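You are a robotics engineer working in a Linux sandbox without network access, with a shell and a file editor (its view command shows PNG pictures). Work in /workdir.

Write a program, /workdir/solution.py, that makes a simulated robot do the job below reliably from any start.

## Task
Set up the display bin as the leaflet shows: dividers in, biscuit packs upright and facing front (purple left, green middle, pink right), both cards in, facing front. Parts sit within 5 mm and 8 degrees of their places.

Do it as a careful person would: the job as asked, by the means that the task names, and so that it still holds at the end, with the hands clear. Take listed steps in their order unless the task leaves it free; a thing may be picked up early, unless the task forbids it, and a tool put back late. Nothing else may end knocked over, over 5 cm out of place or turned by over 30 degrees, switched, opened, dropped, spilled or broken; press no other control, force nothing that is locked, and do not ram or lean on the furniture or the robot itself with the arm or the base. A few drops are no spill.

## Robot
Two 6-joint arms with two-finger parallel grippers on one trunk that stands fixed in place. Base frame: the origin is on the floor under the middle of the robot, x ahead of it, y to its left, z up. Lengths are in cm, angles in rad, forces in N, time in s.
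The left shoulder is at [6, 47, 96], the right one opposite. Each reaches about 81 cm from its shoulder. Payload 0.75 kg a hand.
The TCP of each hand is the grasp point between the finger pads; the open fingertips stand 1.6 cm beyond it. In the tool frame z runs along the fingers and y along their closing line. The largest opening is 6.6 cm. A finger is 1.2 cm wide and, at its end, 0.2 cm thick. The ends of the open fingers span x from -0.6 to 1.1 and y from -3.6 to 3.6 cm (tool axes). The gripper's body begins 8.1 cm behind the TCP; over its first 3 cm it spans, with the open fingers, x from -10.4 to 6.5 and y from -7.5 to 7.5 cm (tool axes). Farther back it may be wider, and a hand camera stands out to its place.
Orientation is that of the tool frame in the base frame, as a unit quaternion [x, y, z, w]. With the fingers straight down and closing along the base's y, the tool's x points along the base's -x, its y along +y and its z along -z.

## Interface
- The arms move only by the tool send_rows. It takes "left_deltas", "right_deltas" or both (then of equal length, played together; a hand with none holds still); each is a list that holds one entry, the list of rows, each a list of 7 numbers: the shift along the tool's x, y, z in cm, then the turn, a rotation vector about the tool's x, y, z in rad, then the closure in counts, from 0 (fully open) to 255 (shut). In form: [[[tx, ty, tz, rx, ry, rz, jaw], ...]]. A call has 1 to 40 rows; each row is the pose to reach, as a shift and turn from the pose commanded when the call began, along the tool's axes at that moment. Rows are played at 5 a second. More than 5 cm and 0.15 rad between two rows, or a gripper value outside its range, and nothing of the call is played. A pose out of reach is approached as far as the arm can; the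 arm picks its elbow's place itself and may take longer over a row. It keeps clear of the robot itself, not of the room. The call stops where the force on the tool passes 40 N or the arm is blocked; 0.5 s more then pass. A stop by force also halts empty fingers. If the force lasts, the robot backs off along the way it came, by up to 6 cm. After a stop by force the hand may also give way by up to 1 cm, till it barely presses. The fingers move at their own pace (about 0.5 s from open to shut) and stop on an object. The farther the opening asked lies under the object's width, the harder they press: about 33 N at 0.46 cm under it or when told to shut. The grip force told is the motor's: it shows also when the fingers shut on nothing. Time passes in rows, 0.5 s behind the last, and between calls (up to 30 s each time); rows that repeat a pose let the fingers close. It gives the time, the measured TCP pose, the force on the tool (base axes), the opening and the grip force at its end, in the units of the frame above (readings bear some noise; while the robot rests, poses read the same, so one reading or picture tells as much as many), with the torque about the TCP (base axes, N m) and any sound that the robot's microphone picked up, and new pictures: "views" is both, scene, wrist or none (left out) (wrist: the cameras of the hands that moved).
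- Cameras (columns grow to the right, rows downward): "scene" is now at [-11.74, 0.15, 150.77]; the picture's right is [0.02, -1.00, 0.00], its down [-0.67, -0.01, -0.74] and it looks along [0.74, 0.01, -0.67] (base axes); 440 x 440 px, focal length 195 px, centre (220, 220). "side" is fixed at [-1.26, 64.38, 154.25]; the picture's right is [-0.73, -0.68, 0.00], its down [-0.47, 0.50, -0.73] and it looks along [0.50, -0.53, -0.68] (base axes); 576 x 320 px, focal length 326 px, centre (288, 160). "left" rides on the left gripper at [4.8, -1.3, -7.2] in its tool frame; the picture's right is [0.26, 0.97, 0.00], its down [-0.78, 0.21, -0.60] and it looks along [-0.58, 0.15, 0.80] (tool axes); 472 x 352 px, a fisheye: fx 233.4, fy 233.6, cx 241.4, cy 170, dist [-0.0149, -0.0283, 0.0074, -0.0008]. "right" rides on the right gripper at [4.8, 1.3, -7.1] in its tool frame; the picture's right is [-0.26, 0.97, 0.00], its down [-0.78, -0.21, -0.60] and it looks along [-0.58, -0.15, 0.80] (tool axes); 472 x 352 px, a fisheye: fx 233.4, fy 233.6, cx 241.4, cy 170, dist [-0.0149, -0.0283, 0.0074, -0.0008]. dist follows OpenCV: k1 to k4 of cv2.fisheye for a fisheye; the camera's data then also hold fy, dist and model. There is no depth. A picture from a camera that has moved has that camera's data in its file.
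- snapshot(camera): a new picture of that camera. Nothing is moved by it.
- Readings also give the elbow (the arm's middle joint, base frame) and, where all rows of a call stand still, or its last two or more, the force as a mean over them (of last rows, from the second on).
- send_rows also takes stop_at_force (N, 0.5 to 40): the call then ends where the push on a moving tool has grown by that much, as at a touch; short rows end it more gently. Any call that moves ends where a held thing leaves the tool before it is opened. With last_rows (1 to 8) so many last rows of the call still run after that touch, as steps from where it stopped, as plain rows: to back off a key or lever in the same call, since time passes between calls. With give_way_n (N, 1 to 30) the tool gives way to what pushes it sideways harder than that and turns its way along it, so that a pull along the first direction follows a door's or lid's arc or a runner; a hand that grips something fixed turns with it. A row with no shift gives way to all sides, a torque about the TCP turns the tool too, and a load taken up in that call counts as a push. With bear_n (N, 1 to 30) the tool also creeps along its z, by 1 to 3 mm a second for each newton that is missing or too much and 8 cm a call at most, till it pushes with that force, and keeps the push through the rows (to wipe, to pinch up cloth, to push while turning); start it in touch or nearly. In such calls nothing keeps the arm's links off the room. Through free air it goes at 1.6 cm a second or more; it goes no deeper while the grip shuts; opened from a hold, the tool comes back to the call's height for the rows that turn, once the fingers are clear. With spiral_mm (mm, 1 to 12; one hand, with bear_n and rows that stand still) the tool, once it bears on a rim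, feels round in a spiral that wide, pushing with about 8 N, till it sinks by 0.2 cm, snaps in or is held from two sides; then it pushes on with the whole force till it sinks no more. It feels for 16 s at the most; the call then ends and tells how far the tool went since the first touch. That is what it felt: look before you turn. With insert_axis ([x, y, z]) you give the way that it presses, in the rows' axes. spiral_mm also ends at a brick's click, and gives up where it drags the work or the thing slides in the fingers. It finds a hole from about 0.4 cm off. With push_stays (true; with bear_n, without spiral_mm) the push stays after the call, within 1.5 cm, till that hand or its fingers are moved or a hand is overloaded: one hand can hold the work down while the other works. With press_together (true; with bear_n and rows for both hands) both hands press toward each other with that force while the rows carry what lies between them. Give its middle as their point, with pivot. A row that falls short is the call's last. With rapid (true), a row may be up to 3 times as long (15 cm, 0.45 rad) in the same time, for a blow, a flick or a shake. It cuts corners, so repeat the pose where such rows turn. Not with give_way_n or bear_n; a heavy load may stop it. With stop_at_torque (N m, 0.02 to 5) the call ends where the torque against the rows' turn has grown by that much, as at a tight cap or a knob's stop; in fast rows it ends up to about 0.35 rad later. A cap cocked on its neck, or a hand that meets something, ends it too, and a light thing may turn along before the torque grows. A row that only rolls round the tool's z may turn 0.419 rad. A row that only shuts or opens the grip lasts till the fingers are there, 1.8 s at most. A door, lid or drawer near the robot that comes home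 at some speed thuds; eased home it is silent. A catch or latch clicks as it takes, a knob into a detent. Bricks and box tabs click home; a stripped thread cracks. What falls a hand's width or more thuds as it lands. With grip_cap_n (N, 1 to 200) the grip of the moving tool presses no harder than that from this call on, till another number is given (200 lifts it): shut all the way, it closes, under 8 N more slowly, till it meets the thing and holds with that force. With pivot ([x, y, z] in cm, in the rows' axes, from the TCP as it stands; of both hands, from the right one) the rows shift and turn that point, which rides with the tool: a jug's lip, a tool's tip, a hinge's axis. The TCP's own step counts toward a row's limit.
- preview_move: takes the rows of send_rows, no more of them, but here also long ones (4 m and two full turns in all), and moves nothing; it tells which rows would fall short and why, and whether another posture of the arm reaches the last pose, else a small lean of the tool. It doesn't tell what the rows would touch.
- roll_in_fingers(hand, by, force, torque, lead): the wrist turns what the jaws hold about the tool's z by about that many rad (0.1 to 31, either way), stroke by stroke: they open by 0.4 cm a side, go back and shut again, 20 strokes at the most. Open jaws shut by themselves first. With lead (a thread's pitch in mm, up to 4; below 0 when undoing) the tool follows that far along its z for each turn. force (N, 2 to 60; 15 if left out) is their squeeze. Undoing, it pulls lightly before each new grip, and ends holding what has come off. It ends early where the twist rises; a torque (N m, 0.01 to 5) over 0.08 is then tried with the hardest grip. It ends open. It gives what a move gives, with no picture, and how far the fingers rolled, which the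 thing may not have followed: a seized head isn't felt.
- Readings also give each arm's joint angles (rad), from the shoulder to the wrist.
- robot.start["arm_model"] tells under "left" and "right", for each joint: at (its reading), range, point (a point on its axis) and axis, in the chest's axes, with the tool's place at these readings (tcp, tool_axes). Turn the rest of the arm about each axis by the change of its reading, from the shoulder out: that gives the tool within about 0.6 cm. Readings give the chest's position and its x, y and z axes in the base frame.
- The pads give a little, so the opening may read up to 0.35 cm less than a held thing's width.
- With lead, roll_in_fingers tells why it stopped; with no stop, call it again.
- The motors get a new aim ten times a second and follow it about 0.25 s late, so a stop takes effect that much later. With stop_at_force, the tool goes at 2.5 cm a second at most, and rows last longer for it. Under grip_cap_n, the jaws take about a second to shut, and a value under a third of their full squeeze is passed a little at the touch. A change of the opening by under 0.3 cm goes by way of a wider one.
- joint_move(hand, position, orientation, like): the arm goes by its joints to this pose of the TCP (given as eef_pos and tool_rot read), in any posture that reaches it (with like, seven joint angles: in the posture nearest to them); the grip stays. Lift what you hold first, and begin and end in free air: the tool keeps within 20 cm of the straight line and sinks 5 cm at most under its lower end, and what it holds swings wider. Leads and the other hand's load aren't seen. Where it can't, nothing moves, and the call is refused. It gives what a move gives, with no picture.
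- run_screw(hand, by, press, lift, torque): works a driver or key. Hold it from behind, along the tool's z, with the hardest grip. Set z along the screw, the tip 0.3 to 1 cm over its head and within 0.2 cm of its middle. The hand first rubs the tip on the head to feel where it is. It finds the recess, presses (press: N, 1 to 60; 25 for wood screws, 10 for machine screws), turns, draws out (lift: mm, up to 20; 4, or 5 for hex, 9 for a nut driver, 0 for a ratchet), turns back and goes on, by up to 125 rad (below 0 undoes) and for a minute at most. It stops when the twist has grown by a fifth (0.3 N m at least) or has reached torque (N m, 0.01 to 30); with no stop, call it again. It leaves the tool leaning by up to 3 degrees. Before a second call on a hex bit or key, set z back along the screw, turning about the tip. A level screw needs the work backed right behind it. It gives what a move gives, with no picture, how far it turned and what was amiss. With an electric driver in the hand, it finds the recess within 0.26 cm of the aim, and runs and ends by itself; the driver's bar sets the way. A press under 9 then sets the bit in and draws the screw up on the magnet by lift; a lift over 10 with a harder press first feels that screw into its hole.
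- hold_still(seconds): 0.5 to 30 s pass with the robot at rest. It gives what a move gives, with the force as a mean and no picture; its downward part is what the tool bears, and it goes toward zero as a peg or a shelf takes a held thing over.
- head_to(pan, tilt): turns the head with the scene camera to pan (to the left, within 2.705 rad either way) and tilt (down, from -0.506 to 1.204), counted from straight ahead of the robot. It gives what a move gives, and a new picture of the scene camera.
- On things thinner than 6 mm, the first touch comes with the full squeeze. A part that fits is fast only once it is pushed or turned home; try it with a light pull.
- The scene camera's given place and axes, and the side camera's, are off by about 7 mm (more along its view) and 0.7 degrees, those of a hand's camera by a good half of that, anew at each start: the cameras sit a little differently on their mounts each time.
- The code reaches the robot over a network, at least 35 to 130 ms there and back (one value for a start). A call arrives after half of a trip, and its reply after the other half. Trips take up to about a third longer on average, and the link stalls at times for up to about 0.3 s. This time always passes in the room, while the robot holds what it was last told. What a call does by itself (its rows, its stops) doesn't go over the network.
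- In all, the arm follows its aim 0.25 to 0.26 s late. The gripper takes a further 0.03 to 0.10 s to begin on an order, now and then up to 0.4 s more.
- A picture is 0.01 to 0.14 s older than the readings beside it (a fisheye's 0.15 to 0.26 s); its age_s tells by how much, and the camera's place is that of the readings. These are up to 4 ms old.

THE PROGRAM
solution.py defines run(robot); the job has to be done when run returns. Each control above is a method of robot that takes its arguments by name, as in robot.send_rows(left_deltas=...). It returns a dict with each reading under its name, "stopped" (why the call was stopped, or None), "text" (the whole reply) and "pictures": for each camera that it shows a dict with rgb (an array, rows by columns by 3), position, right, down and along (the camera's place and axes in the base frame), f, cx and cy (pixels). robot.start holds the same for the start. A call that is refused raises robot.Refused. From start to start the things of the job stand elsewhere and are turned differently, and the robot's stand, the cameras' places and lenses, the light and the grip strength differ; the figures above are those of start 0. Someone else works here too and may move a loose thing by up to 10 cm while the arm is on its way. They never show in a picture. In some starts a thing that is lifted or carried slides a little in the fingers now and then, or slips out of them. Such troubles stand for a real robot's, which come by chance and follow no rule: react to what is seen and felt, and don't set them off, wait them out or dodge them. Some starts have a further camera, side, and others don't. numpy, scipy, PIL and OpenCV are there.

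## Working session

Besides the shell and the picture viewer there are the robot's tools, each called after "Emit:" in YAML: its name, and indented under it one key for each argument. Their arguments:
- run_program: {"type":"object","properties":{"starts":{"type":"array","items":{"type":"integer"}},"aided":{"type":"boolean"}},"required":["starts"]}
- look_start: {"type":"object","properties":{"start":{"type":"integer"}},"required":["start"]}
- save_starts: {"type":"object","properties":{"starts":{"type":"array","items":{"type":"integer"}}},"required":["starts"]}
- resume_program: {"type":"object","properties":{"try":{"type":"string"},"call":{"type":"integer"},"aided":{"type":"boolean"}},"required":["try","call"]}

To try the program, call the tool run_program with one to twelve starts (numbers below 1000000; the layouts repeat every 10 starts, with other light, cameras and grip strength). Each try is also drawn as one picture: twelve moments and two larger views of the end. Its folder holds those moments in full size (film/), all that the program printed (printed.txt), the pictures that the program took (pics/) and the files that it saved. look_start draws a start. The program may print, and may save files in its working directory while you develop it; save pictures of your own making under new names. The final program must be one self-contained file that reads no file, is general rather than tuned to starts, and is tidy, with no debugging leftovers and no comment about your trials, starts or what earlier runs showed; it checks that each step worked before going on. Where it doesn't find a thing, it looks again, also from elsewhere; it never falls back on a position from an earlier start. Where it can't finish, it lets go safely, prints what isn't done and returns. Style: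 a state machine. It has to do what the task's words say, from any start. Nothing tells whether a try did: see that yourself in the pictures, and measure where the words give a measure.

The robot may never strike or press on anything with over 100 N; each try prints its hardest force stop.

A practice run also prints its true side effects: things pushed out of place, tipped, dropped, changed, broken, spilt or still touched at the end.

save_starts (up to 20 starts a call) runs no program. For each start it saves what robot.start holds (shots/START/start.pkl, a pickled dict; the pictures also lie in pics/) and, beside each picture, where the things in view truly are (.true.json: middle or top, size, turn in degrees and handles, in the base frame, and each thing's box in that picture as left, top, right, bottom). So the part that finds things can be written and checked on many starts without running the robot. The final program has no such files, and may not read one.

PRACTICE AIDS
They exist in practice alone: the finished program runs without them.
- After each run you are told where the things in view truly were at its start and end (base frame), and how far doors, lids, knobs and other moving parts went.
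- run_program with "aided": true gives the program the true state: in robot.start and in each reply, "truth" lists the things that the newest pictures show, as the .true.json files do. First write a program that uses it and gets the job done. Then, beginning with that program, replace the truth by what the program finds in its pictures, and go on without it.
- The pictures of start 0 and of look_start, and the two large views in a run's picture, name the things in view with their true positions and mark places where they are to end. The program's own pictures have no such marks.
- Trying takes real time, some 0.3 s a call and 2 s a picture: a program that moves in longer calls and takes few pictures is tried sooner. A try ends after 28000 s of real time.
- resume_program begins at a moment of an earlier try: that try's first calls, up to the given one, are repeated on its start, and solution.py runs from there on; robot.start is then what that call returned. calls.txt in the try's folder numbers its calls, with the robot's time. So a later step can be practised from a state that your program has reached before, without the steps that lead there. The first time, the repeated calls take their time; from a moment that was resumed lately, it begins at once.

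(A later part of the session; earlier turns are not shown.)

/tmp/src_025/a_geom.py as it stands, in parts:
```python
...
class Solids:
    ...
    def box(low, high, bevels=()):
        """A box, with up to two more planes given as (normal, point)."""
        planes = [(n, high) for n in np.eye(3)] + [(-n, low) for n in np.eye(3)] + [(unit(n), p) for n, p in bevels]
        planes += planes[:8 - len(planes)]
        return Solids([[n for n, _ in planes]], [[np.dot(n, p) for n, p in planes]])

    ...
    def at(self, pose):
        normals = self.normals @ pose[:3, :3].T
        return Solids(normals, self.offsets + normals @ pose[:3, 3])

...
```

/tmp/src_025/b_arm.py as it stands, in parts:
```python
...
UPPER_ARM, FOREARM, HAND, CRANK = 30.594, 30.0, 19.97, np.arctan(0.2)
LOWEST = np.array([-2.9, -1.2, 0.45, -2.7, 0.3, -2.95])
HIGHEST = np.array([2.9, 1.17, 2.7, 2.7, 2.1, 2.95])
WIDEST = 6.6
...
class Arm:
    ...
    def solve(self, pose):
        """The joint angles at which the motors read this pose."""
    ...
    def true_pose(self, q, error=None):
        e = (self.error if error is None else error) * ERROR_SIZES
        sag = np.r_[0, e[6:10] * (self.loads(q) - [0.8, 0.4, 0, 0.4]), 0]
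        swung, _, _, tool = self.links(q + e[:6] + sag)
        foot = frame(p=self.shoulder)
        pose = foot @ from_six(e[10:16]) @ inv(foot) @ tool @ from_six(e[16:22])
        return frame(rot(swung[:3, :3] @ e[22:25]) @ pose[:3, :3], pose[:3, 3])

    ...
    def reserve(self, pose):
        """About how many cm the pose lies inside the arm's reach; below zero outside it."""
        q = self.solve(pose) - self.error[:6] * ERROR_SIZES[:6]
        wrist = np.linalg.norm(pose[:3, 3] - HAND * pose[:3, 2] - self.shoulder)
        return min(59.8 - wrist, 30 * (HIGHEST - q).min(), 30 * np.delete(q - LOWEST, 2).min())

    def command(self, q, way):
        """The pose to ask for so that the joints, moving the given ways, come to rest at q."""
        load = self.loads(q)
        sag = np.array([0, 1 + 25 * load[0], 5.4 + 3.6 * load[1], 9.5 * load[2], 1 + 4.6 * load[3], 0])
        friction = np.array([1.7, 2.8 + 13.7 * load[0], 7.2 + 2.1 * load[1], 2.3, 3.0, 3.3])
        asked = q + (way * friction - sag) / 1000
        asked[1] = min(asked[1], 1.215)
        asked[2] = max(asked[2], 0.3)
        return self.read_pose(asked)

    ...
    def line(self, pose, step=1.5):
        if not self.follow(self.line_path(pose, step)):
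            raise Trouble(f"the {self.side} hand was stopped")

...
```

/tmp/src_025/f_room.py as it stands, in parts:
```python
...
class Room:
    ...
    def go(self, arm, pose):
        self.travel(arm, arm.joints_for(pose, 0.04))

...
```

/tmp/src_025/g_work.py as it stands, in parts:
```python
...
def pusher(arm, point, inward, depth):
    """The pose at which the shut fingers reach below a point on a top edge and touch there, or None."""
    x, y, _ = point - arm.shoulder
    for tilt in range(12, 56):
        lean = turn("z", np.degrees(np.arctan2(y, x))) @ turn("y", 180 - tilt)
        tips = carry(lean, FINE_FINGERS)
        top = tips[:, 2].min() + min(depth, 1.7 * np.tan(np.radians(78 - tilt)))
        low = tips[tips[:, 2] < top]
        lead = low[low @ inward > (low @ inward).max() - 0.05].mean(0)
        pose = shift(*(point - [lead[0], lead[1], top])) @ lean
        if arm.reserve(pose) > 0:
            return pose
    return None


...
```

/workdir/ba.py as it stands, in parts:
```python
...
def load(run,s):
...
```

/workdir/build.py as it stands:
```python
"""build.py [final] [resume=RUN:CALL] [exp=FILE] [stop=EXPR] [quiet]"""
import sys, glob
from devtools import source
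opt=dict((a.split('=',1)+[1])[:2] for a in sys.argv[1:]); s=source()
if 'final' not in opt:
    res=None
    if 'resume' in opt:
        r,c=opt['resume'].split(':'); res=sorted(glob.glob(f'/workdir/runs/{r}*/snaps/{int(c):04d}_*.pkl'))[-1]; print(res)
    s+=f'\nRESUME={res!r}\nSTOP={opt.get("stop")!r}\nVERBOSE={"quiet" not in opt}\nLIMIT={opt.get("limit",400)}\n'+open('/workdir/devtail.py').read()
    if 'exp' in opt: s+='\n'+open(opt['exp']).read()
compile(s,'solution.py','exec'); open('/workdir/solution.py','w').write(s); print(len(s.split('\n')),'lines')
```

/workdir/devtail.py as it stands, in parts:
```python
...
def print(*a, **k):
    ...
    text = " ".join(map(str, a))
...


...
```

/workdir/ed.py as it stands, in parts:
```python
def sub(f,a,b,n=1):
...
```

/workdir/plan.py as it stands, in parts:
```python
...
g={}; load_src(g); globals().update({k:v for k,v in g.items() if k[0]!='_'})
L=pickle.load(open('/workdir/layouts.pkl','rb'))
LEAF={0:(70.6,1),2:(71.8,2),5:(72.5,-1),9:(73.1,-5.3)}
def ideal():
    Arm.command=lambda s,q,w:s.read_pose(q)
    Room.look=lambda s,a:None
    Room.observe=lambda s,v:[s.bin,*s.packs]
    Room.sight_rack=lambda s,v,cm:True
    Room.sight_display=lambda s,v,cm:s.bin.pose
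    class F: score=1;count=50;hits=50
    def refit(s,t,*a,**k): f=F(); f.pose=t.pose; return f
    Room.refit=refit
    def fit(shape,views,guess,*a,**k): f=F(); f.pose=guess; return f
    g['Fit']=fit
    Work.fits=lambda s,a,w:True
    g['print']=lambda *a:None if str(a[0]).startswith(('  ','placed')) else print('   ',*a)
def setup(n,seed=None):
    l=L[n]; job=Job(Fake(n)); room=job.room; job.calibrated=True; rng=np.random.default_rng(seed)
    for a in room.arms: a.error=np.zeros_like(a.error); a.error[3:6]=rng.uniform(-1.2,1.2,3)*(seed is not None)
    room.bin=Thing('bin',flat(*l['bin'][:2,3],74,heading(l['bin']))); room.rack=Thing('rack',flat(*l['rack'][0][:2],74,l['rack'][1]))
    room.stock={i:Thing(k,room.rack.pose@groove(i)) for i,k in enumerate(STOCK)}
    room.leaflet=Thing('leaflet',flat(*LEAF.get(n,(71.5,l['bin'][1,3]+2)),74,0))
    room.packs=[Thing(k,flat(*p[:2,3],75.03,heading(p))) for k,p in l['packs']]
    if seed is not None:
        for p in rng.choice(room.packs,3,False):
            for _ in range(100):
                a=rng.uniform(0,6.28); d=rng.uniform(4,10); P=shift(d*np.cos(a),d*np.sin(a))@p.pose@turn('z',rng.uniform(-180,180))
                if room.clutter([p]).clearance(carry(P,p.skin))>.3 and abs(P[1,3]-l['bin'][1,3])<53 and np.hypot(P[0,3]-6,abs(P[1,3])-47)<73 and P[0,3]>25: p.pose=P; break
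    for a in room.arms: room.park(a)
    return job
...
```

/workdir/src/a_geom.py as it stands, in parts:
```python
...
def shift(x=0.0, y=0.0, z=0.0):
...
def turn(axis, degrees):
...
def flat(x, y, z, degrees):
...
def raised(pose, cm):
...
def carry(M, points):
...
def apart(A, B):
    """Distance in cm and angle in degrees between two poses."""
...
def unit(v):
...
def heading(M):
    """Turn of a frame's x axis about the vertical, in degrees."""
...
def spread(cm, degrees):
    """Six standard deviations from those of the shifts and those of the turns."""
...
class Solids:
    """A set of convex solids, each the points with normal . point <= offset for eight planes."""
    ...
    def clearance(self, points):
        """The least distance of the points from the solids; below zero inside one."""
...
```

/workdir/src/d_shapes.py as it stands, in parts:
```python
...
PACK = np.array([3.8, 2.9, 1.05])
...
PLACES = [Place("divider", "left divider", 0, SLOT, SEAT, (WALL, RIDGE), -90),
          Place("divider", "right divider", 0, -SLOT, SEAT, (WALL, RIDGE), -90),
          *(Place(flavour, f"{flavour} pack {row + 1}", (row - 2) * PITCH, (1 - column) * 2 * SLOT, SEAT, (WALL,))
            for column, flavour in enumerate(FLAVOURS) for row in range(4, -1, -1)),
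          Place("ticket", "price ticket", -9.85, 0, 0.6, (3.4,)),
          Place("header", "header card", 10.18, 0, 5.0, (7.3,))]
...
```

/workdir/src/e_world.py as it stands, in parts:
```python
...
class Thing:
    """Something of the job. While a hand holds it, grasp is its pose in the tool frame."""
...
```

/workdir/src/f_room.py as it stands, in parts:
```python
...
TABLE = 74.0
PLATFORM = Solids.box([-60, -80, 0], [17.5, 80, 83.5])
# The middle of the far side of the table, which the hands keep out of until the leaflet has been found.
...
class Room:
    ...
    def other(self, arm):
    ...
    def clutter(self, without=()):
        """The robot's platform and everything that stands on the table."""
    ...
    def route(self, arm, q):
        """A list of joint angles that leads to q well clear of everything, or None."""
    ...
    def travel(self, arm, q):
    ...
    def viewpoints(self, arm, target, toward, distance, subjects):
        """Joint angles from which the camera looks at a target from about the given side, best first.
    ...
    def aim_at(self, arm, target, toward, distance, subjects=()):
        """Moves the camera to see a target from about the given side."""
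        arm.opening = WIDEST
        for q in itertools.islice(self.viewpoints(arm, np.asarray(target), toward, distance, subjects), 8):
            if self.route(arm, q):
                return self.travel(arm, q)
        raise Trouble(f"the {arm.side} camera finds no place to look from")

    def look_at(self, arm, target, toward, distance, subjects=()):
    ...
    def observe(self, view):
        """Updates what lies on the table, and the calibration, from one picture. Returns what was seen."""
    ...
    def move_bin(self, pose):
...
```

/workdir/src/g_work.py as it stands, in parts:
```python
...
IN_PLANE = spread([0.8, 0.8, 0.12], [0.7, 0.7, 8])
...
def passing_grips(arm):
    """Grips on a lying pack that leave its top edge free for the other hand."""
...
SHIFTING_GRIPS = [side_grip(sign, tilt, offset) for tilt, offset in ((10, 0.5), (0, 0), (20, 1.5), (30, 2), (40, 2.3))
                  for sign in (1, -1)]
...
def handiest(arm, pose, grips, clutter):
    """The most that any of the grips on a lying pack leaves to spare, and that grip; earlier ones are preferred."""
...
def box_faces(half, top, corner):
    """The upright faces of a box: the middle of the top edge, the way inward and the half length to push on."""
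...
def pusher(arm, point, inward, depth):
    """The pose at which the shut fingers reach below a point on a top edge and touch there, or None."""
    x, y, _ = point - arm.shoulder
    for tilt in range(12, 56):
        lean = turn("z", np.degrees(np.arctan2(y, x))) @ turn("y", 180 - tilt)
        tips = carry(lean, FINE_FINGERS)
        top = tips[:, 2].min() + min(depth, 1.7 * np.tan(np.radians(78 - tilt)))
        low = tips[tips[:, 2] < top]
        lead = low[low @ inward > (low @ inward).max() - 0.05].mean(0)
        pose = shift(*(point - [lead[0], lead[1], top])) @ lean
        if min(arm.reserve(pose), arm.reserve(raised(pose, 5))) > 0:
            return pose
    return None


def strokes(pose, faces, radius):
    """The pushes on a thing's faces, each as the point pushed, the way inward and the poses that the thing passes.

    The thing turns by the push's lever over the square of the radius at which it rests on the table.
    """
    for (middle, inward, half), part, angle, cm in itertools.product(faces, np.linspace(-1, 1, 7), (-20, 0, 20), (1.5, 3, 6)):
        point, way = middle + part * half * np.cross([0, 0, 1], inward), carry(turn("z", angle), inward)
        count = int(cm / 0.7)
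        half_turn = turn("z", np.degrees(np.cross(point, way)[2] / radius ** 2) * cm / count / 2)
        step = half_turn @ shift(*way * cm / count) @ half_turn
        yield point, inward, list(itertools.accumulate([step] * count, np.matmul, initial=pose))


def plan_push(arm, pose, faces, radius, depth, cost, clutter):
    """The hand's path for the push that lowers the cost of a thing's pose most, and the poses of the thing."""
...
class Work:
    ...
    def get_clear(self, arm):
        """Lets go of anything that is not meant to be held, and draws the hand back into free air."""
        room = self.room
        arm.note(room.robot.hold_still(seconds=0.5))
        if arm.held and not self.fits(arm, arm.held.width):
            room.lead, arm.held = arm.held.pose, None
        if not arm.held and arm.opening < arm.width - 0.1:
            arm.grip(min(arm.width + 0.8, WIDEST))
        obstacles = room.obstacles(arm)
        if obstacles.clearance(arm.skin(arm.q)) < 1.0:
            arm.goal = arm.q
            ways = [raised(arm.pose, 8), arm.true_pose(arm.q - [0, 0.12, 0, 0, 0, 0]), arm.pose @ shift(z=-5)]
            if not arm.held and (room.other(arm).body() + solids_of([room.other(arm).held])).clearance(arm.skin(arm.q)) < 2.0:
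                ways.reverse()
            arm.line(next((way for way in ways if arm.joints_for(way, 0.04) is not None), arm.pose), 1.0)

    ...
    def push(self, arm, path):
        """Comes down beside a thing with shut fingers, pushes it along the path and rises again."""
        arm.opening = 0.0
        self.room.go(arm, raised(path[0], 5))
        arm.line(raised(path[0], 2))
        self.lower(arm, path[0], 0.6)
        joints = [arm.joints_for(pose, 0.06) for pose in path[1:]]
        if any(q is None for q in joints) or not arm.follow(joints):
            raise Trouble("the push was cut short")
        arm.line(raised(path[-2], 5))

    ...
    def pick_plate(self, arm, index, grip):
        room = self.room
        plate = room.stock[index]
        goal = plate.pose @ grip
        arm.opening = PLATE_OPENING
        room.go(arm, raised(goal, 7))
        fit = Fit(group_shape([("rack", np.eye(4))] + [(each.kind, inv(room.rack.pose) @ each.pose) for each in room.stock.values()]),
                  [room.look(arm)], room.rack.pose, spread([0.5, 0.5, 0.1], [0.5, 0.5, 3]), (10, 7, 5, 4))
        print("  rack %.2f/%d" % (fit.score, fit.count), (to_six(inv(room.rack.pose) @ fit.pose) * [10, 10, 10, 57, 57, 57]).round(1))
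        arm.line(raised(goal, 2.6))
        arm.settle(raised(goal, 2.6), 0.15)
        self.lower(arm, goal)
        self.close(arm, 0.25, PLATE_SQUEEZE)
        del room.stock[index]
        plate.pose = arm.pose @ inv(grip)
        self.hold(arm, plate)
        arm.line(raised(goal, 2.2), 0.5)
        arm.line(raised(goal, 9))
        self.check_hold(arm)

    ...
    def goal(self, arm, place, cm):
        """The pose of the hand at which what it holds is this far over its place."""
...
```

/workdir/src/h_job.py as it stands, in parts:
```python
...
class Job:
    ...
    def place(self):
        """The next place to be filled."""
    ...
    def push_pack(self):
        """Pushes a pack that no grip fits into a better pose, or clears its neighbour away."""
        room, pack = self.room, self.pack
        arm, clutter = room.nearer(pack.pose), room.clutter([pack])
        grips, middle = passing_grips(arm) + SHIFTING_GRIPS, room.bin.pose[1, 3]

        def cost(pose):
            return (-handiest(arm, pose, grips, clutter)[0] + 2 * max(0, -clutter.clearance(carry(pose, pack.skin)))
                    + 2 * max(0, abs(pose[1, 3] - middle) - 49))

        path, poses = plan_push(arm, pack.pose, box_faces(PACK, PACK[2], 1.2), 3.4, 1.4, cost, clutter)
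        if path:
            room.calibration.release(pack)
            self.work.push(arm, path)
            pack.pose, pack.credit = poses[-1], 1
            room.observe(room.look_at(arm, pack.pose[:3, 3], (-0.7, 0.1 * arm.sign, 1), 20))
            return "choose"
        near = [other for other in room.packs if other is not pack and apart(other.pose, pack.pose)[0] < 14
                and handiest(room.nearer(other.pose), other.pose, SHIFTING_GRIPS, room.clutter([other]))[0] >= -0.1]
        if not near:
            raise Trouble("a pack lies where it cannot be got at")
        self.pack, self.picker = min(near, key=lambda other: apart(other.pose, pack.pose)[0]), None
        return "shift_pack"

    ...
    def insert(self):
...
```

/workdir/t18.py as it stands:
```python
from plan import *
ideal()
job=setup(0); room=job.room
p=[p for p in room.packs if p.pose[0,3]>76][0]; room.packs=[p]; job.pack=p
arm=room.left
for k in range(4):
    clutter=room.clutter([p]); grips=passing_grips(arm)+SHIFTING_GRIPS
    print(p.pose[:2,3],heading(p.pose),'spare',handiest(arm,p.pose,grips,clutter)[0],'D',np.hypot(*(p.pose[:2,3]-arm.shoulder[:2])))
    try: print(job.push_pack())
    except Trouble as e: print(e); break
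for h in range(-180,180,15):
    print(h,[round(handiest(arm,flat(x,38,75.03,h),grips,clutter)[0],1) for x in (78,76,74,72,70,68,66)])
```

```bash
cd /workdir; cat > /tmp/e2.py <<'E'
import sys; sys.path.insert(0,'/workdir')
from ed import sub
sub('b_arm.py','''    def command(self, q, way):''','''    def over(self, pose, cm):
        """The pose raised, and drawn toward the shoulder as far as the arm's reach asks for."""
        pose = raised(pose, cm)
        return shift(*unit((self.shoulder - pose[:3, 3]) * [1, 1, 0]) * np.clip(-self.reserve(pose), 0, 2.5)) @ pose

    def command(self, q, way):''')
sub('g_work.py','if min(arm.reserve(pose), arm.reserve(raised(pose, 5))) > 0:','if arm.reserve(pose) > 0:')
sub('g_work.py','''    for (middle, inward, half), part, angle, cm in itertools.product(faces, np.linspace(-1, 1, 7), (-20, 0, 20), (1.5, 3, 6)):
        point, way = middle + part * half * np.cross([0, 0, 1], inward), carry(turn("z", angle), inward)
        count = int(cm / 0.7)
        half_turn = turn("z", np.degrees(np.cross(point, way)[2] / radius ** 2) * cm / count / 2)
        step = half_turn @ shift(*way * cm / count) @ half_turn
        yield point, inward, list(itertools.accumulate([step] * count, np.matmul, initial=pose))
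''','''    for (middle, inward, half), part, angle in itertools.product(faces, np.linspace(-1, 1, 7), (-20, 0, 20)):
        point, way = middle + part * half * np.cross([0, 0, 1], inward), carry(turn("z", angle), inward)
        lever = np.cross(point, way)[2]
        cm = 0.7 * radius / np.hypot(radius, lever)
        half_turn = turn("z", np.degrees(lever / radius ** 2) * cm / 2)
        poses = list(itertools.accumulate([half_turn @ shift(*way * cm) @ half_turn] * 10, np.matmul, initial=pose))
        for count in (2, 4, 5, 6, 8, 10):
            yield point, inward, poses[:count + 1]
''')
sub('g_work.py','''        self.room.go(arm, raised(path[0], 5))
        arm.line(raised(path[0], 2))''','''        self.room.go(arm, arm.over(path[0], 5))
        arm.line(raised(path[0], 2))''')
sub('g_work.py','arm.line(raised(path[-2], 5))','arm.line(arm.over(path[-2], 5))')
sub('g_work.py','room.go(arm, raised(goal, 7))','room.go(arm, arm.over(goal, 7))')
sub('g_work.py','arm.line(raised(goal, 9))','arm.line(arm.over(goal, 9))')
sub('g_work.py','''ways = [raised(arm.pose, 8), arm.true_pose(arm.q - [0, 0.12, 0, 0, 0, 0]), arm.pose @ shift(z=-5)]''','''ways = [arm.over(arm.pose, 8), arm.pose @ shift(z=-5)]''')
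sub('h_job.py','''        grips, middle = passing_grips(arm) + SHIFTING_GRIPS, room.bin.pose[1, 3]

        def cost(pose):
            return (-handiest(arm, pose, grips, clutter)[0] + 2 * max(0, -clutter.clearance(carry(pose, pack.skin)))
                    + 2 * max(0, abs(pose[1, 3] - middle) - 49))

        path, poses = plan_push(arm, pack.pose, box_faces(PACK, PACK[2], 1.2), 3.4, 1.4, cost, clutter)''',
'''        grips, rim = passing_grips(arm)[:1] + SHIFTING_GRIPS[-4:], pack.skin

        def cost(pose):
            outward = np.linalg.norm(pose[:2, 3] - arm.shoulder[:2]) - 72, abs(pose[1, 3] - room.bin.pose[1, 3]) - 49
            return (-handiest(arm, pose, grips, clutter)[0] + 2 * max(0, -clutter.clearance(carry(pose, rim)))
                    + 2 * max(0, *outward))

        path, poses = plan_push(arm, pack.pose, box_faces(PACK, PACK[2], 1.0), 3.0, 1.4, cost, clutter)''')
sub('/workdir/plan.py',"    if seed is not None:\n","    if len(room.packs)<15: room.packs.append(Thing('pink',flat(50,-21,75.03,-85)))\n    if seed is not None:\n")
E
python /tmp/e2.py; python t18.py | head -8
cat > t19.py <<'E'
from plan import *
ideal()
job=setup(5); room=job.room
room.packs=[]; room.missing=lambda k:0
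room.move_bin(job.bin_goal)
for p in PLACES[:17]: room.placed[p]=Thing(p.kind,room.bin.pose@p.seat)
del room.stock[1],room.stock[2]
while job.state!='insert': job.step()
arm=room.holder; place=job.place; w=room.other(arm); seat=room.bin.pose@place.seat
room.go(arm,job.work.goal(arm,place,place.gates[0]))
thing=arm.held
subjects = [(thing, IN_PLANE), (Thing(thing.kind, seat), IN_PLANE / 3), (room.bin, spread(0.05, 0.2))]
for d in (16,19,22,26):
  for tw in (unit(seat[:3, 2]) + [-0.3, 0.3, 0.9],(-1,.6,1.4),(-.7,.9,1)):
    V=list(room.viewpoints(w,raised(seat, place.gates[0] / 2)[:3, 3],tw,d,subjects)); print(d,np.round(tw,1),len(V),[bool(room.route(w,q)) for q in V[:4]],[(w.true_pose(q)@w.mount)[:3,3].round() for q in V[:3]])
E
python t19.py
```

```text
[77.7  38.08] -92.85188364136836 spare -12.5715475114574 D 72.2481706732475
choose
[79.01 41.46] -169.52850211291522 spare -0.9158453033070832 D 73.21522524481298
a pack lies where it cannot be got at
-180 [0.8, 0.8, 0.8, 0.8, 0.8, 0.8, 0.9]
-165 [np.float64(-1.2), 0.8, 0.8, 0.8, 0.8, 0.8, 0.9]
-150 [np.float64(-6.8), np.float64(-2.2), 0.8, 0.8, 0.8, 0.8, 0.9]
-135 [np.float64(-7.5), np.float64(-6.8), np.float64(-6.8), np.float64(-1.3), np.float64(0.8), 0.8, np.float64(0.9)]
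16 [-1.3  0.3  0.9] 0 [] []
16 [-1.   0.6  1.4] 0 [] []
16 [-0.7  0.9  1. ] 0 [] []
19 [-1.3  0.3  0.9] 0 [] []
19 [-1.   0.6  1.4] 0 [] []
19 [-0.7  0.9  1. ] 0 [] []
22 [-1.3  0.3  0.9] 0 [] []
22 [-1.   0.6  1.4] 5 [False, True, True, True] [array([13.,  2., 88.]), array([23., 14., 87.]), array([23., 14., 87.])]
22 [-0.7  0.9  1. ] 15 [False, False, True, True] [array([12.,  1., 88.]), array([14.,  4., 89.]), array([22., 14., 85.])]
26 [-1.3  0.3  0.9] 44 [True, True, True, True] [array([ 8.,  1., 88.]), array([ 8.,  1., 88.]), array([10.,  0., 93.])]
26 [-1.   0.6  1.4] 69 [True, True, True, True] [array([ 9.,  3., 90.]), array([ 9.,  3., 90.]), array([ 9.,  3., 90.])]
26 [-0.7  0.9  1. ] 117 [True, True, True, True] [array([ 9.,  2., 89.]), array([ 9.,  2., 89.]), array([10.,  6., 90.])]
```

```bash
cd /workdir; cat > t18.py <<'E'
from plan import *
ideal()
job=setup(0); room=job.room
p=[p for p in room.packs if p.pose[0,3]>76][0]; room.packs=[p]; job.pack=p; p.pose=flat(79.01,41.46,75.03,-169.5)
arm=room.left; clutter=room.clutter([p]); grips=passing_grips(arm)[:1]+SHIFTING_GRIPS[-4:]
for G in SHIFTING_GRIPS[-2:]:
    P=p.pose@G; print(arm.solve(P),arm.reserve(P),arm.reserve(raised(P,7)),np.linalg.norm(P[:3,3]-HAND*P[:3,2]-arm.shoulder))
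O=[]
for point,inward,poses in strokes(p.pose,box_faces(PACK,PACK[2],1.0),3.0):
    ok=[pusher(arm,carry(at,point),at[:3,:3]@inward,1.4) is not None for at in (p.pose@shift(*-.5*inward),poses[-1])]
    if all(ok): O.append((handiest(arm,poses[-1],grips,clutter)[0],np.linalg.norm(poses[-1][:2,3]-arm.shoulder[:2]),heading(poses[-1]),*point[:2],len(poses)))
for o in sorted(O,key=lambda o:-o[0])[:8]: print(np.round(o,1))
print(len(O))
for D in (70,72,73,74,75):
    print(D,[round(float(arm.reserve(flat(6+D,47,74.4,0)@turn('y',180-t)@shift(0,0,-1.62))),1) for t in (30,35,40,45,50,55)])
E
python t18.py; python - <<'E'
import pickle
s=pickle.load(open('/workdir/shots/0/start.pkl','rb')); print(s['arm_model']['left']['range'])
E
```

```text
[-0.03  1.43  0.2  -0.17  2.2   2.88] -28.677045968113035 -28.582133525517676 88.47704596811303
[-0.14  1.19  0.72  0.38  0.59 -0.58] -0.6888472491418884 1.440743509576322 58.50289697815149
[ -1.3  74.1 171.3   3.8  -1.9   3. ]
[ -1.4  74.2 173.4   3.8  -1.3   3. ]
[ -1.5  74.3 176.2   3.8  -0.6   3. ]
[ -1.8  74.3 179.9   3.8   0.    3. ]
[ -1.8  74.4 176.2   3.8  -1.9   3. ]
[  -2.1   74.5 -179.9    3.8   -1.3    3. ]
[  -2.2   74.4 -175.6    3.8    0.6    3. ]
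[  -2.7   74.6 -175.     3.8   -0.6    3. ]
89
70 [-1.4, 1.0, 2.4, -1.9, -6.6, -13.2]
72 [-7.5, -3.1, -0.6, 0.7, -4.1, -8.7]
73 [-7.5, -8.0, -2.6, -0.8, -2.6, -7.4]
74 [-7.5, -8.0, -5.9, -2.7, -1.4, -5.9]
75 [-7.5, -8.0, -8.6, -5.4, -3.1, -4.3]
[[-3.05433, 3.05433], [-1.81514, 1.22173], [0.0, 0.0], [0.03491, 3.10669], [-3.05433, 3.05433], [-1.8326, 2.19911], [-3.05433, 3.05433]]
```

```bash
cd /workdir; cat > /tmp/e3.py <<'E'
import sys; sys.path.insert(0,'/workdir')
from ed import sub
sub('b_arm.py','[2.9, 1.17,','[2.9, 1.195,')
sub('f_room.py','''        for q in itertools.islice(self.viewpoints(arm, np.asarray(target), toward, distance, subjects), 8):
            if self.route(arm, q):
                return self.travel(arm, q)''','''        for scale in (1, 1.2, 0.8, 1.45):
            for q in itertools.islice(self.viewpoints(arm, np.asarray(target), toward, scale * distance, subjects), 8):
                if self.route(arm, q):
                    return self.travel(arm, q)''')
sub('f_room.py','PLATFORM = Solids.box([-60, -80, 0], [17.5, 80, 83.5])','PLATFORM = Solids.box([-60, -80, 0], [17.5, 80, 83.5]) + Solids.box([-30, -12, 0], [-3, 12, 170])')
sub('h_job.py','''            pack.pose, pack.credit = poses[-1], 1
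            room.observe(room.look_at(arm, pack.pose[:3, 3], (-0.7, 0.1 * arm.sign, 1), 20))
''','''            print("push from", pack.pose[:2, 3], "%.0f" % heading(pack.pose), "expect", poses[-1][:2, 3], "%.0f" % heading(poses[-1]))
            pack.pose, pack.credit = poses[-1], 1
            room.observe(room.look_at(arm, pack.pose[:3, 3], (-0.7, 0.1 * arm.sign, 1), 20))
            print("   found", [(p.pose[:2, 3], round(heading(p.pose))) for p in room.packs if p.kind == pack.kind and apart(p.pose, pack.pose)[0] < 8])
''')
sub('/workdir/plan.py',"('  ','placed')","('  ','placed','push from')")
E
python /tmp/e3.py
(timeout 550 python plan.py 0 1 2 3 4 > /tmp/p1.txt 2>&1 &  timeout 550 python plan.py 5 6 7 8 9 > /tmp/p2.txt 2>&1; wait); cut -c1-220 /tmp/p1.txt /tmp/p2.txt | uniq -c | head -70
```

```text
      1 0 undone [] {'shift_pack': 8, 'push_pack': 3, 'pull_rack': 4, 'return_rack': 3, 'recover': 0} 33s slowest [('push_pack', 2.2), ('insert', 2.0)]
      1 1 undone [] {'shift_pack': 4, 'push_pack': 2, 'pull_rack': 0, 'return_rack': 0, 'recover': 0} 24s slowest [('insert', 1.8), ('push_pack', 1.7)]
      1 2 undone [] {'shift_pack': 4, 'push_pack': 2, 'pull_rack': 5, 'return_rack': 4, 'recover': 0} 26s slowest [('push_pack', 1.6), ('put_down', 1.0)]
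      1 3 undone [] {'shift_pack': 4, 'push_pack': 3, 'pull_rack': 1, 'return_rack': 2, 'recover': 0} 26s slowest [('insert', 2.1), ('push_pack', 1.9)]
      1 4 undone [] {'shift_pack': 5, 'push_pack': 2, 'pull_rack': 2, 'return_rack': 2, 'recover': 0} 26s slowest [('push_pack', 2.0), ('insert', 1.3)]
      1 5 undone [] {'shift_pack': 7, 'push_pack': 1, 'pull_rack': 3, 'return_rack': 2, 'recover': 0} 30s slowest [('insert', 2.3), ('push_pack', 1.7)]
      1 6 undone [] {'shift_pack': 5, 'push_pack': 2, 'pull_rack': 4, 'return_rack': 3, 'recover': 0} 28s slowest [('insert', 2.0), ('push_pack', 1.7)]
      1 7 undone [] {'shift_pack': 3, 'push_pack': 1, 'pull_rack': 1, 'return_rack': 2, 'recover': 0} 24s slowest [('insert', 2.2), ('push_pack', 1.6)]
      1 8 undone [] {'shift_pack': 6, 'push_pack': 2, 'pull_rack': 4, 'return_rack': 3, 'recover': 0} 27s slowest [('push_pack', 1.9), ('put_down', 1.0)]
      1 9 undone [] {'shift_pack': 5, 'push_pack': 2, 'pull_rack': 4, 'return_rack': 3, 'recover': 0} 30s slowest [('insert', 2.3), ('push_pack', 1.7)]
```

View /workdir/runs/025_start5/film/08_831s.png

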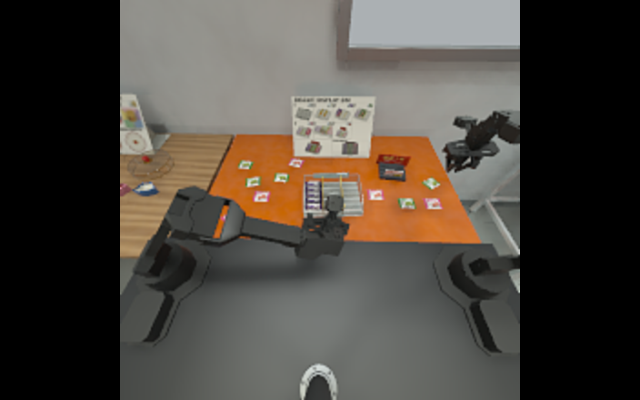

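```bash
cd /workdir; python build.py limit=2200 quiet
```

```text
2250 lines
```

Emit:
run_program:
  starts: [10,11,12,13,14,15,16,17,18,19,1,67]

```text
start 10: the program ran to its end; ended at 1845 s after 1199 calls; force stops 0; side effects: none; picture: runs/026_start10/film.png
truly, at the start (base frame, cm): bin divider middle [72.4, -35.4, 77.6], turned -90.0 degrees; bin divider middle [75.4, -35.4, 77.6], turned -90.0 degrees; price ticket middle [69.2, -35.5, 77.0], turned -90.0 degrees; header card middle [78.4, -35.4, 78.2], turned -90.0 degrees; blueberry biscuit pack middle [59.7, -44.3, 75.0], turned -117.0 degrees; blueberry biscuit pack middle [41.5, 21.9, 75.0], turned -100.0 degrees; blueberry biscuit pack middle [63.7, 31.8, 75.0], turned -56.0 degrees; blueberry biscuit pack middle [33.4, -33.4, 75.0], turned -134.0 degrees; blueberry biscuit pack middle [54.2, 20.1, 75.0], turned -110.0 degrees; matcha biscuit pack middle [46.8, -32.9, 75.0], turned -99.0 degrees; matcha biscuit pack middle [52.2, 31.8, 75.0], turned -94.0 degrees; matcha biscuit pack middle [48.6, -47.6, 75.0], turned -101.0 degrees; matcha biscuit pack middle [52.5, 48.5, 75.0], turned -94.0 degrees; matcha biscuit pack middle [77.4, 39.0, 75.0], turned -92.0 degrees; strawberry biscuit pack middle [42.9, 32.2, 75.0], turned -93.0 degrees; strawberry biscuit pack middle [41.6, -19.9, 75.0], turned -70.0 degrees
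truly, at the end (base frame, cm): bin divider middle [51.0, 4.7, 77.5], turned -178.0 degrees; bin divider middle [51.3, -3.9, 77.5], turned -178.0 degrees; price ticket middle [41.3, 0.0, 77.1], turned -88.0 degrees; header card middle [61.5, 0.7, 82.7], turned -88.0 degrees; blueberry biscuit pack middle [57.2, 9.0, 77.3], turned -87.0 degrees; blueberry biscuit pack middle [44.7, 8.6, 77.2], turned -88.0 degrees; blueberry biscuit pack middle [47.9, 8.7, 77.2], turned -88.0 degrees; blueberry biscuit pack middle [54.3, 9.2, 77.2], turned -88.0 degrees; blueberry biscuit pack middle [51.1, 8.9, 77.2], turned -88.0 degrees; matcha biscuit pack middle [47.9, 0.3, 77.3], turned -88.0 degrees; matcha biscuit pack middle [54.3, 0.5, 77.3], turned -88.0 degrees; matcha biscuit pack middle [51.1, 0.4, 77.3], turned -88.0 degrees; matcha biscuit pack middle [57.4, 0.6, 77.3], turned -88.0 degrees; matcha biscuit pack middle [28.5, 22.3, 75.0], turned 180.0 degrees; strawberry biscuit pack middle [54.9, -7.9, 77.2], turned -88.0 degrees; strawberry biscuit pack middle [29.0, -23.6, 75.0], turned -90.0 degrees
hand_over: the green part does not show in the left hand
green pack 1, hand_over: the green part does not show in the left hand
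green pack 1, hand_over: the green part does not show in the left hand
green pack 1, hand_over: the green part does not show in the left hand
green pack 1, hand_over: the green part does not show in the left hand
green pack 1, hand_over: the green part does not show in the left hand
green pack 1, hand_over: the green part does not show in the left hand
pink pack 4, insert: the pink part does not show in the right hand
pink pack 3, hand_over: the pink part does not show in the right hand
pink pack 3, hand_over: the pink part does not show in the right hand
pink pack 3, hand_over: the pink part does not show in the right hand
pink pack 3, hand_over: the pink part does not show in the right hand
pink pack 3, hand_over: the pink part does not show in the right hand
pink pack 3, hand_over: the pink part does not show in the right hand
pink pack 3, hand_over: the pink part does not show in the right hand
pink pack 3, hand_over: the pink part does not show in the right hand
pink pack 3, hand_over: the pink part does not show in the right hand
pink pack 2, hand_over: the pink part does not show in the right hand
pink pack 2, hand_over: the pink part does not show in the right hand
pink pack 2, hand_over: the pink part does not show in the right hand
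pink pack 2, hand_over: the pink part does not show in the right hand
pink pack 2, hand_over: the pink part does not show in the right hand
pink pack 2, hand_over: the pink part does not show in the right hand
pink pack 2, hand_over: the pink part does not show in the right hand
pink pack 2, hand_over: the pink part does not show in the right hand
pink pack 2, hand_over: the pink part does not show in the right hand
pink pack 1, hand_over: the pink part does not show in the right hand
pink pack 1, hand_over: the pink part does not show in the right hand
pink pack 1, hand_over: the pink part does not show in the right hand
pink pack 1, hand_over: the pink part does not show in the right hand
pink pack 1, hand_over: the pink part does not show in the right hand
pink pack 1, hand_over: the pink part does not show in the right hand
pink pack 1, hand_over: the pink part does not show in the right hand
pink pack 1, hand_over: the pink part does not show in the right hand
pink pack 1, hand_over: the pink part does not show in the right hand
calls 1199 pictures 233 robot time 1844.9 real 1366 cpu 127

start 11: the program ran to its end; ended at 1654 s after 1085 calls; force stops 0; side effects: none; picture: runs/026_start11/film.png
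truly, at the start (base frame, cm): bin divider middle [67.9, -32.4, 77.6], turned -123.0 degrees; bin divider middle [70.4, -34.1, 77.6], turned -123.0 degrees; price ticket middle [65.2, -30.7, 77.0], turned -123.0 degrees; header card middle [72.9, -35.7, 78.2], turned -123.0 degrees; blueberry biscuit pack middle [55.1, -47.0, 75.0], turned -82.0 degrees; blueberry biscuit pack middle [34.3, 18.8, 75.0], turned -81.0 degrees; blueberry biscuit pack middle [71.6, 33.0, 75.0], turned -87.0 degrees; blueberry biscuit pack middle [45.0, -34.0, 75.0], turned -91.0 degrees; blueberry biscuit pack middle [47.4, 20.5, 75.0], turned -112.0 degrees; matcha biscuit pack middle [52.6, -35.3, 75.0], turned -89.0 degrees; matcha biscuit pack middle [54.2, 33.6, 75.0], turned -107.0 degrees; matcha biscuit pack middle [36.6, -45.2, 75.0], turned -77.0 degrees; matcha biscuit pack middle [52.5, 45.2, 75.0], turned -88.0 degrees; matcha biscuit pack middle [62.2, 46.1, 75.0], turned -97.0 degrees; strawberry biscuit pack middle [37.1, 31.9, 75.0], turned -68.0 degrees; strawberry biscuit pack middle [33.7, -16.0, 75.0], turned -52.0 degrees
truly, at the end (base frame, cm): bin divider middle [51.2, 3.9, 77.5], turned 178.0 degrees; bin divider middle [50.9, -4.7, 77.5], turned 178.0 degrees; price ticket middle [41.2, -0.1, 77.1], turned -92.0 degrees; header card middle [61.4, -0.7, 82.7], turned -92.0 degrees; blueberry biscuit pack middle [54.8, 8.0, 77.2], turned -92.0 degrees; blueberry biscuit pack middle [48.4, 8.2, 77.2], turned -92.0 degrees; blueberry biscuit pack middle [45.2, 8.3, 77.2], turned -92.0 degrees; blueberry biscuit pack middle [58.0, 8.0, 77.2], turned -92.0 degrees; blueberry biscuit pack middle [51.6, 8.0, 77.2], turned -92.0 degrees; matcha biscuit pack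 middle [47.7, -0.1, 77.3], turned -92.0 degrees; matcha biscuit pack middle [54.1, -0.5, 77.3], turned -92.0 degrees; matcha biscuit pack middle [44.5, -0.2, 77.3], turned -92.0 degrees; matcha biscuit pack middle [50.9, -0.4, 77.3], turned -92.0 degrees; matcha biscuit pack middle [57.3, -0.7, 77.3], turned -92.0 degrees; strawberry biscuit pack middle [57.3, -9.1, 77.2], turned -92.0 degrees; strawberry biscuit pack middle [47.8, -8.6, 77.2], turned -92.0 degrees
push from [71.69 32.99] -87 expect [69.94 32.88] -46
push from [64.65 19.57] -115 expect [63.05 20.29] -73
pink pack 1, insert: the pink part does not show in the right hand
calls 1085 pictures 218 robot time 1654.1 real 1282 cpu 126

start 12: the program ran to its end; ended at 1909 s after 1250 calls; force stops 0; side effects: none; picture: runs/026_start12/film.png
truly, at the start (base frame, cm): bin divider middle [74.1, -34.7, 77.6], turned -62.0 degrees; bin divider middle [76.8, -33.3, 77.6], turned -62.0 degrees; price ticket middle [71.3, -36.2, 77.0], turned -62.0 degrees; header card middle [79.5, -31.9, 78.2], turned -62.0 degrees; blueberry biscuit pack middle [55.3, -44.6, 75.0], turned -111.0 degrees; blueberry biscuit pack middle [37.5, 21.7, 75.0], turned -108.0 degrees; blueberry biscuit pack middle [70.6, 33.8, 75.0], turned -66.0 degrees; blueberry biscuit pack middle [44.4, -31.9, 75.0], turned -126.0 degrees; blueberry biscuit pack middle [54.1, 21.6, 75.0], turned -116.0 degrees; matcha biscuit pack middle [54.1, -32.3, 75.0], turned -86.0 degrees; matcha biscuit pack middle [53.1, 32.3, 75.0], turned -8.0 degrees; matcha biscuit pack middle [45.4, -47.0, 75.0], turned -69.0 degrees; matcha biscuit pack middle [53.4, 48.6, 75.0], turned -85.0 degrees; matcha biscuit pack middle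 [62.5, 49.3, 75.0], turned -83.0 degrees; strawberry biscuit pack middle [43.9, 31.8, 75.0], turned -84.0 degrees; strawberry biscuit pack middle [45.7, -20.1, 75.0], turned -98.0 degrees
truly, at the end (base frame, cm): bin divider middle [50.7, 5.0, 77.5], turned -178.0 degrees; bin divider middle [51.0, -3.6, 77.5], turned -178.0 degrees; price ticket middle [41.1, 0.4, 77.1], turned -88.0 degrees; header card middle [61.2, 1.1, 82.7], turned -88.0 degrees; blueberry biscuit pack middle [57.1, 9.5, 77.2], turned -88.0 degrees; blueberry biscuit pack middle [50.7, 9.0, 77.2], turned -88.0 degrees; blueberry biscuit pack middle [44.3, 8.8, 77.2], turned -88.0 degrees; blueberry biscuit pack middle [53.9, 9.2, 77.2], turned -88.0 degrees; blueberry biscuit pack middle [47.5, 8.9, 77.2], turned -88.0 degrees; matcha biscuit pack middle [44.5, 0.5, 77.3], turned -88.0 degrees; matcha biscuit pack middle [50.7, 0.7, 77.3], turned -88.0 degrees; matcha biscuit pack middle [47.5, 0.7, 77.3], turned -88.0 degrees; matcha biscuit pack middle [57.1, 0.8, 77.3], turned -88.0 degrees; matcha biscuit pack middle [53.9, 0.7, 77.3], turned -88.0 degrees; strawberry biscuit pack middle [54.6, -7.8, 77.2], turned -88.0 degrees; strawberry biscuit pack middle [51.4, -7.7, 77.2], turned -88.0 degrees
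push from [71.05 33.06] -66 expect [70.18 32.85] -46
push from [71.01 32.99] -66 expect [70.14 32.77] -46
push from [64.75 21.93] -87 expect [64.63 20.97] -68
putting the bin back, return_bin: the bin does not show
putting the bin back, return_bin: the bin does not show
calls 1250 pictures 253 robot time 1908.7 real 1491 cpu 155

start 13: the program ran to its end; ended at 1713 s after 1111 calls; force stops 0; side effects: none; picture: runs/026_start13/film.png
truly, at the start (base frame, cm): bin divider middle [65.7, -35.1, 77.6], turned -104.0 degrees; bin divider middle [68.6, -35.8, 77.6], turned -104.0 degrees; price ticket middle [62.6, -34.3, 77.0], turned -104.0 degrees; header card middle [71.6, -36.5, 78.2], turned -104.0 degrees; blueberry biscuit pack middle [54.8, -45.8, 75.0], turned -89.0 degrees; blueberry biscuit pack middle [31.1, 15.7, 75.0], turned -81.0 degrees; blueberry biscuit pack middle [74.1, 31.6, 75.0], turned -93.0 degrees; blueberry biscuit pack middle [38.5, -31.9, 75.0], turned -97.0 degrees; blueberry biscuit pack middle [55.4, 20.8, 75.0], turned -108.0 degrees; matcha biscuit pack middle [52.4, -32.7, 75.0], turned -69.0 degrees; matcha biscuit pack middle [55.2, 31.2, 75.0], turned -78.0 degrees; matcha biscuit pack middle [45.1, -44.3, 75.0], turned -86.0 degrees; matcha biscuit pack middle [53.3, 46.3, 75.0], turned -94.0 degrees; matcha biscuit pack middle [61.9, 42.2, 75.0], turned -93.0 degrees; strawberry biscuit pack middle [42.4, 25.3, 75.0], turned -2.0 degrees; strawberry biscuit pack middle [41.2, -21.2, 75.0], turned -117.0 degrees
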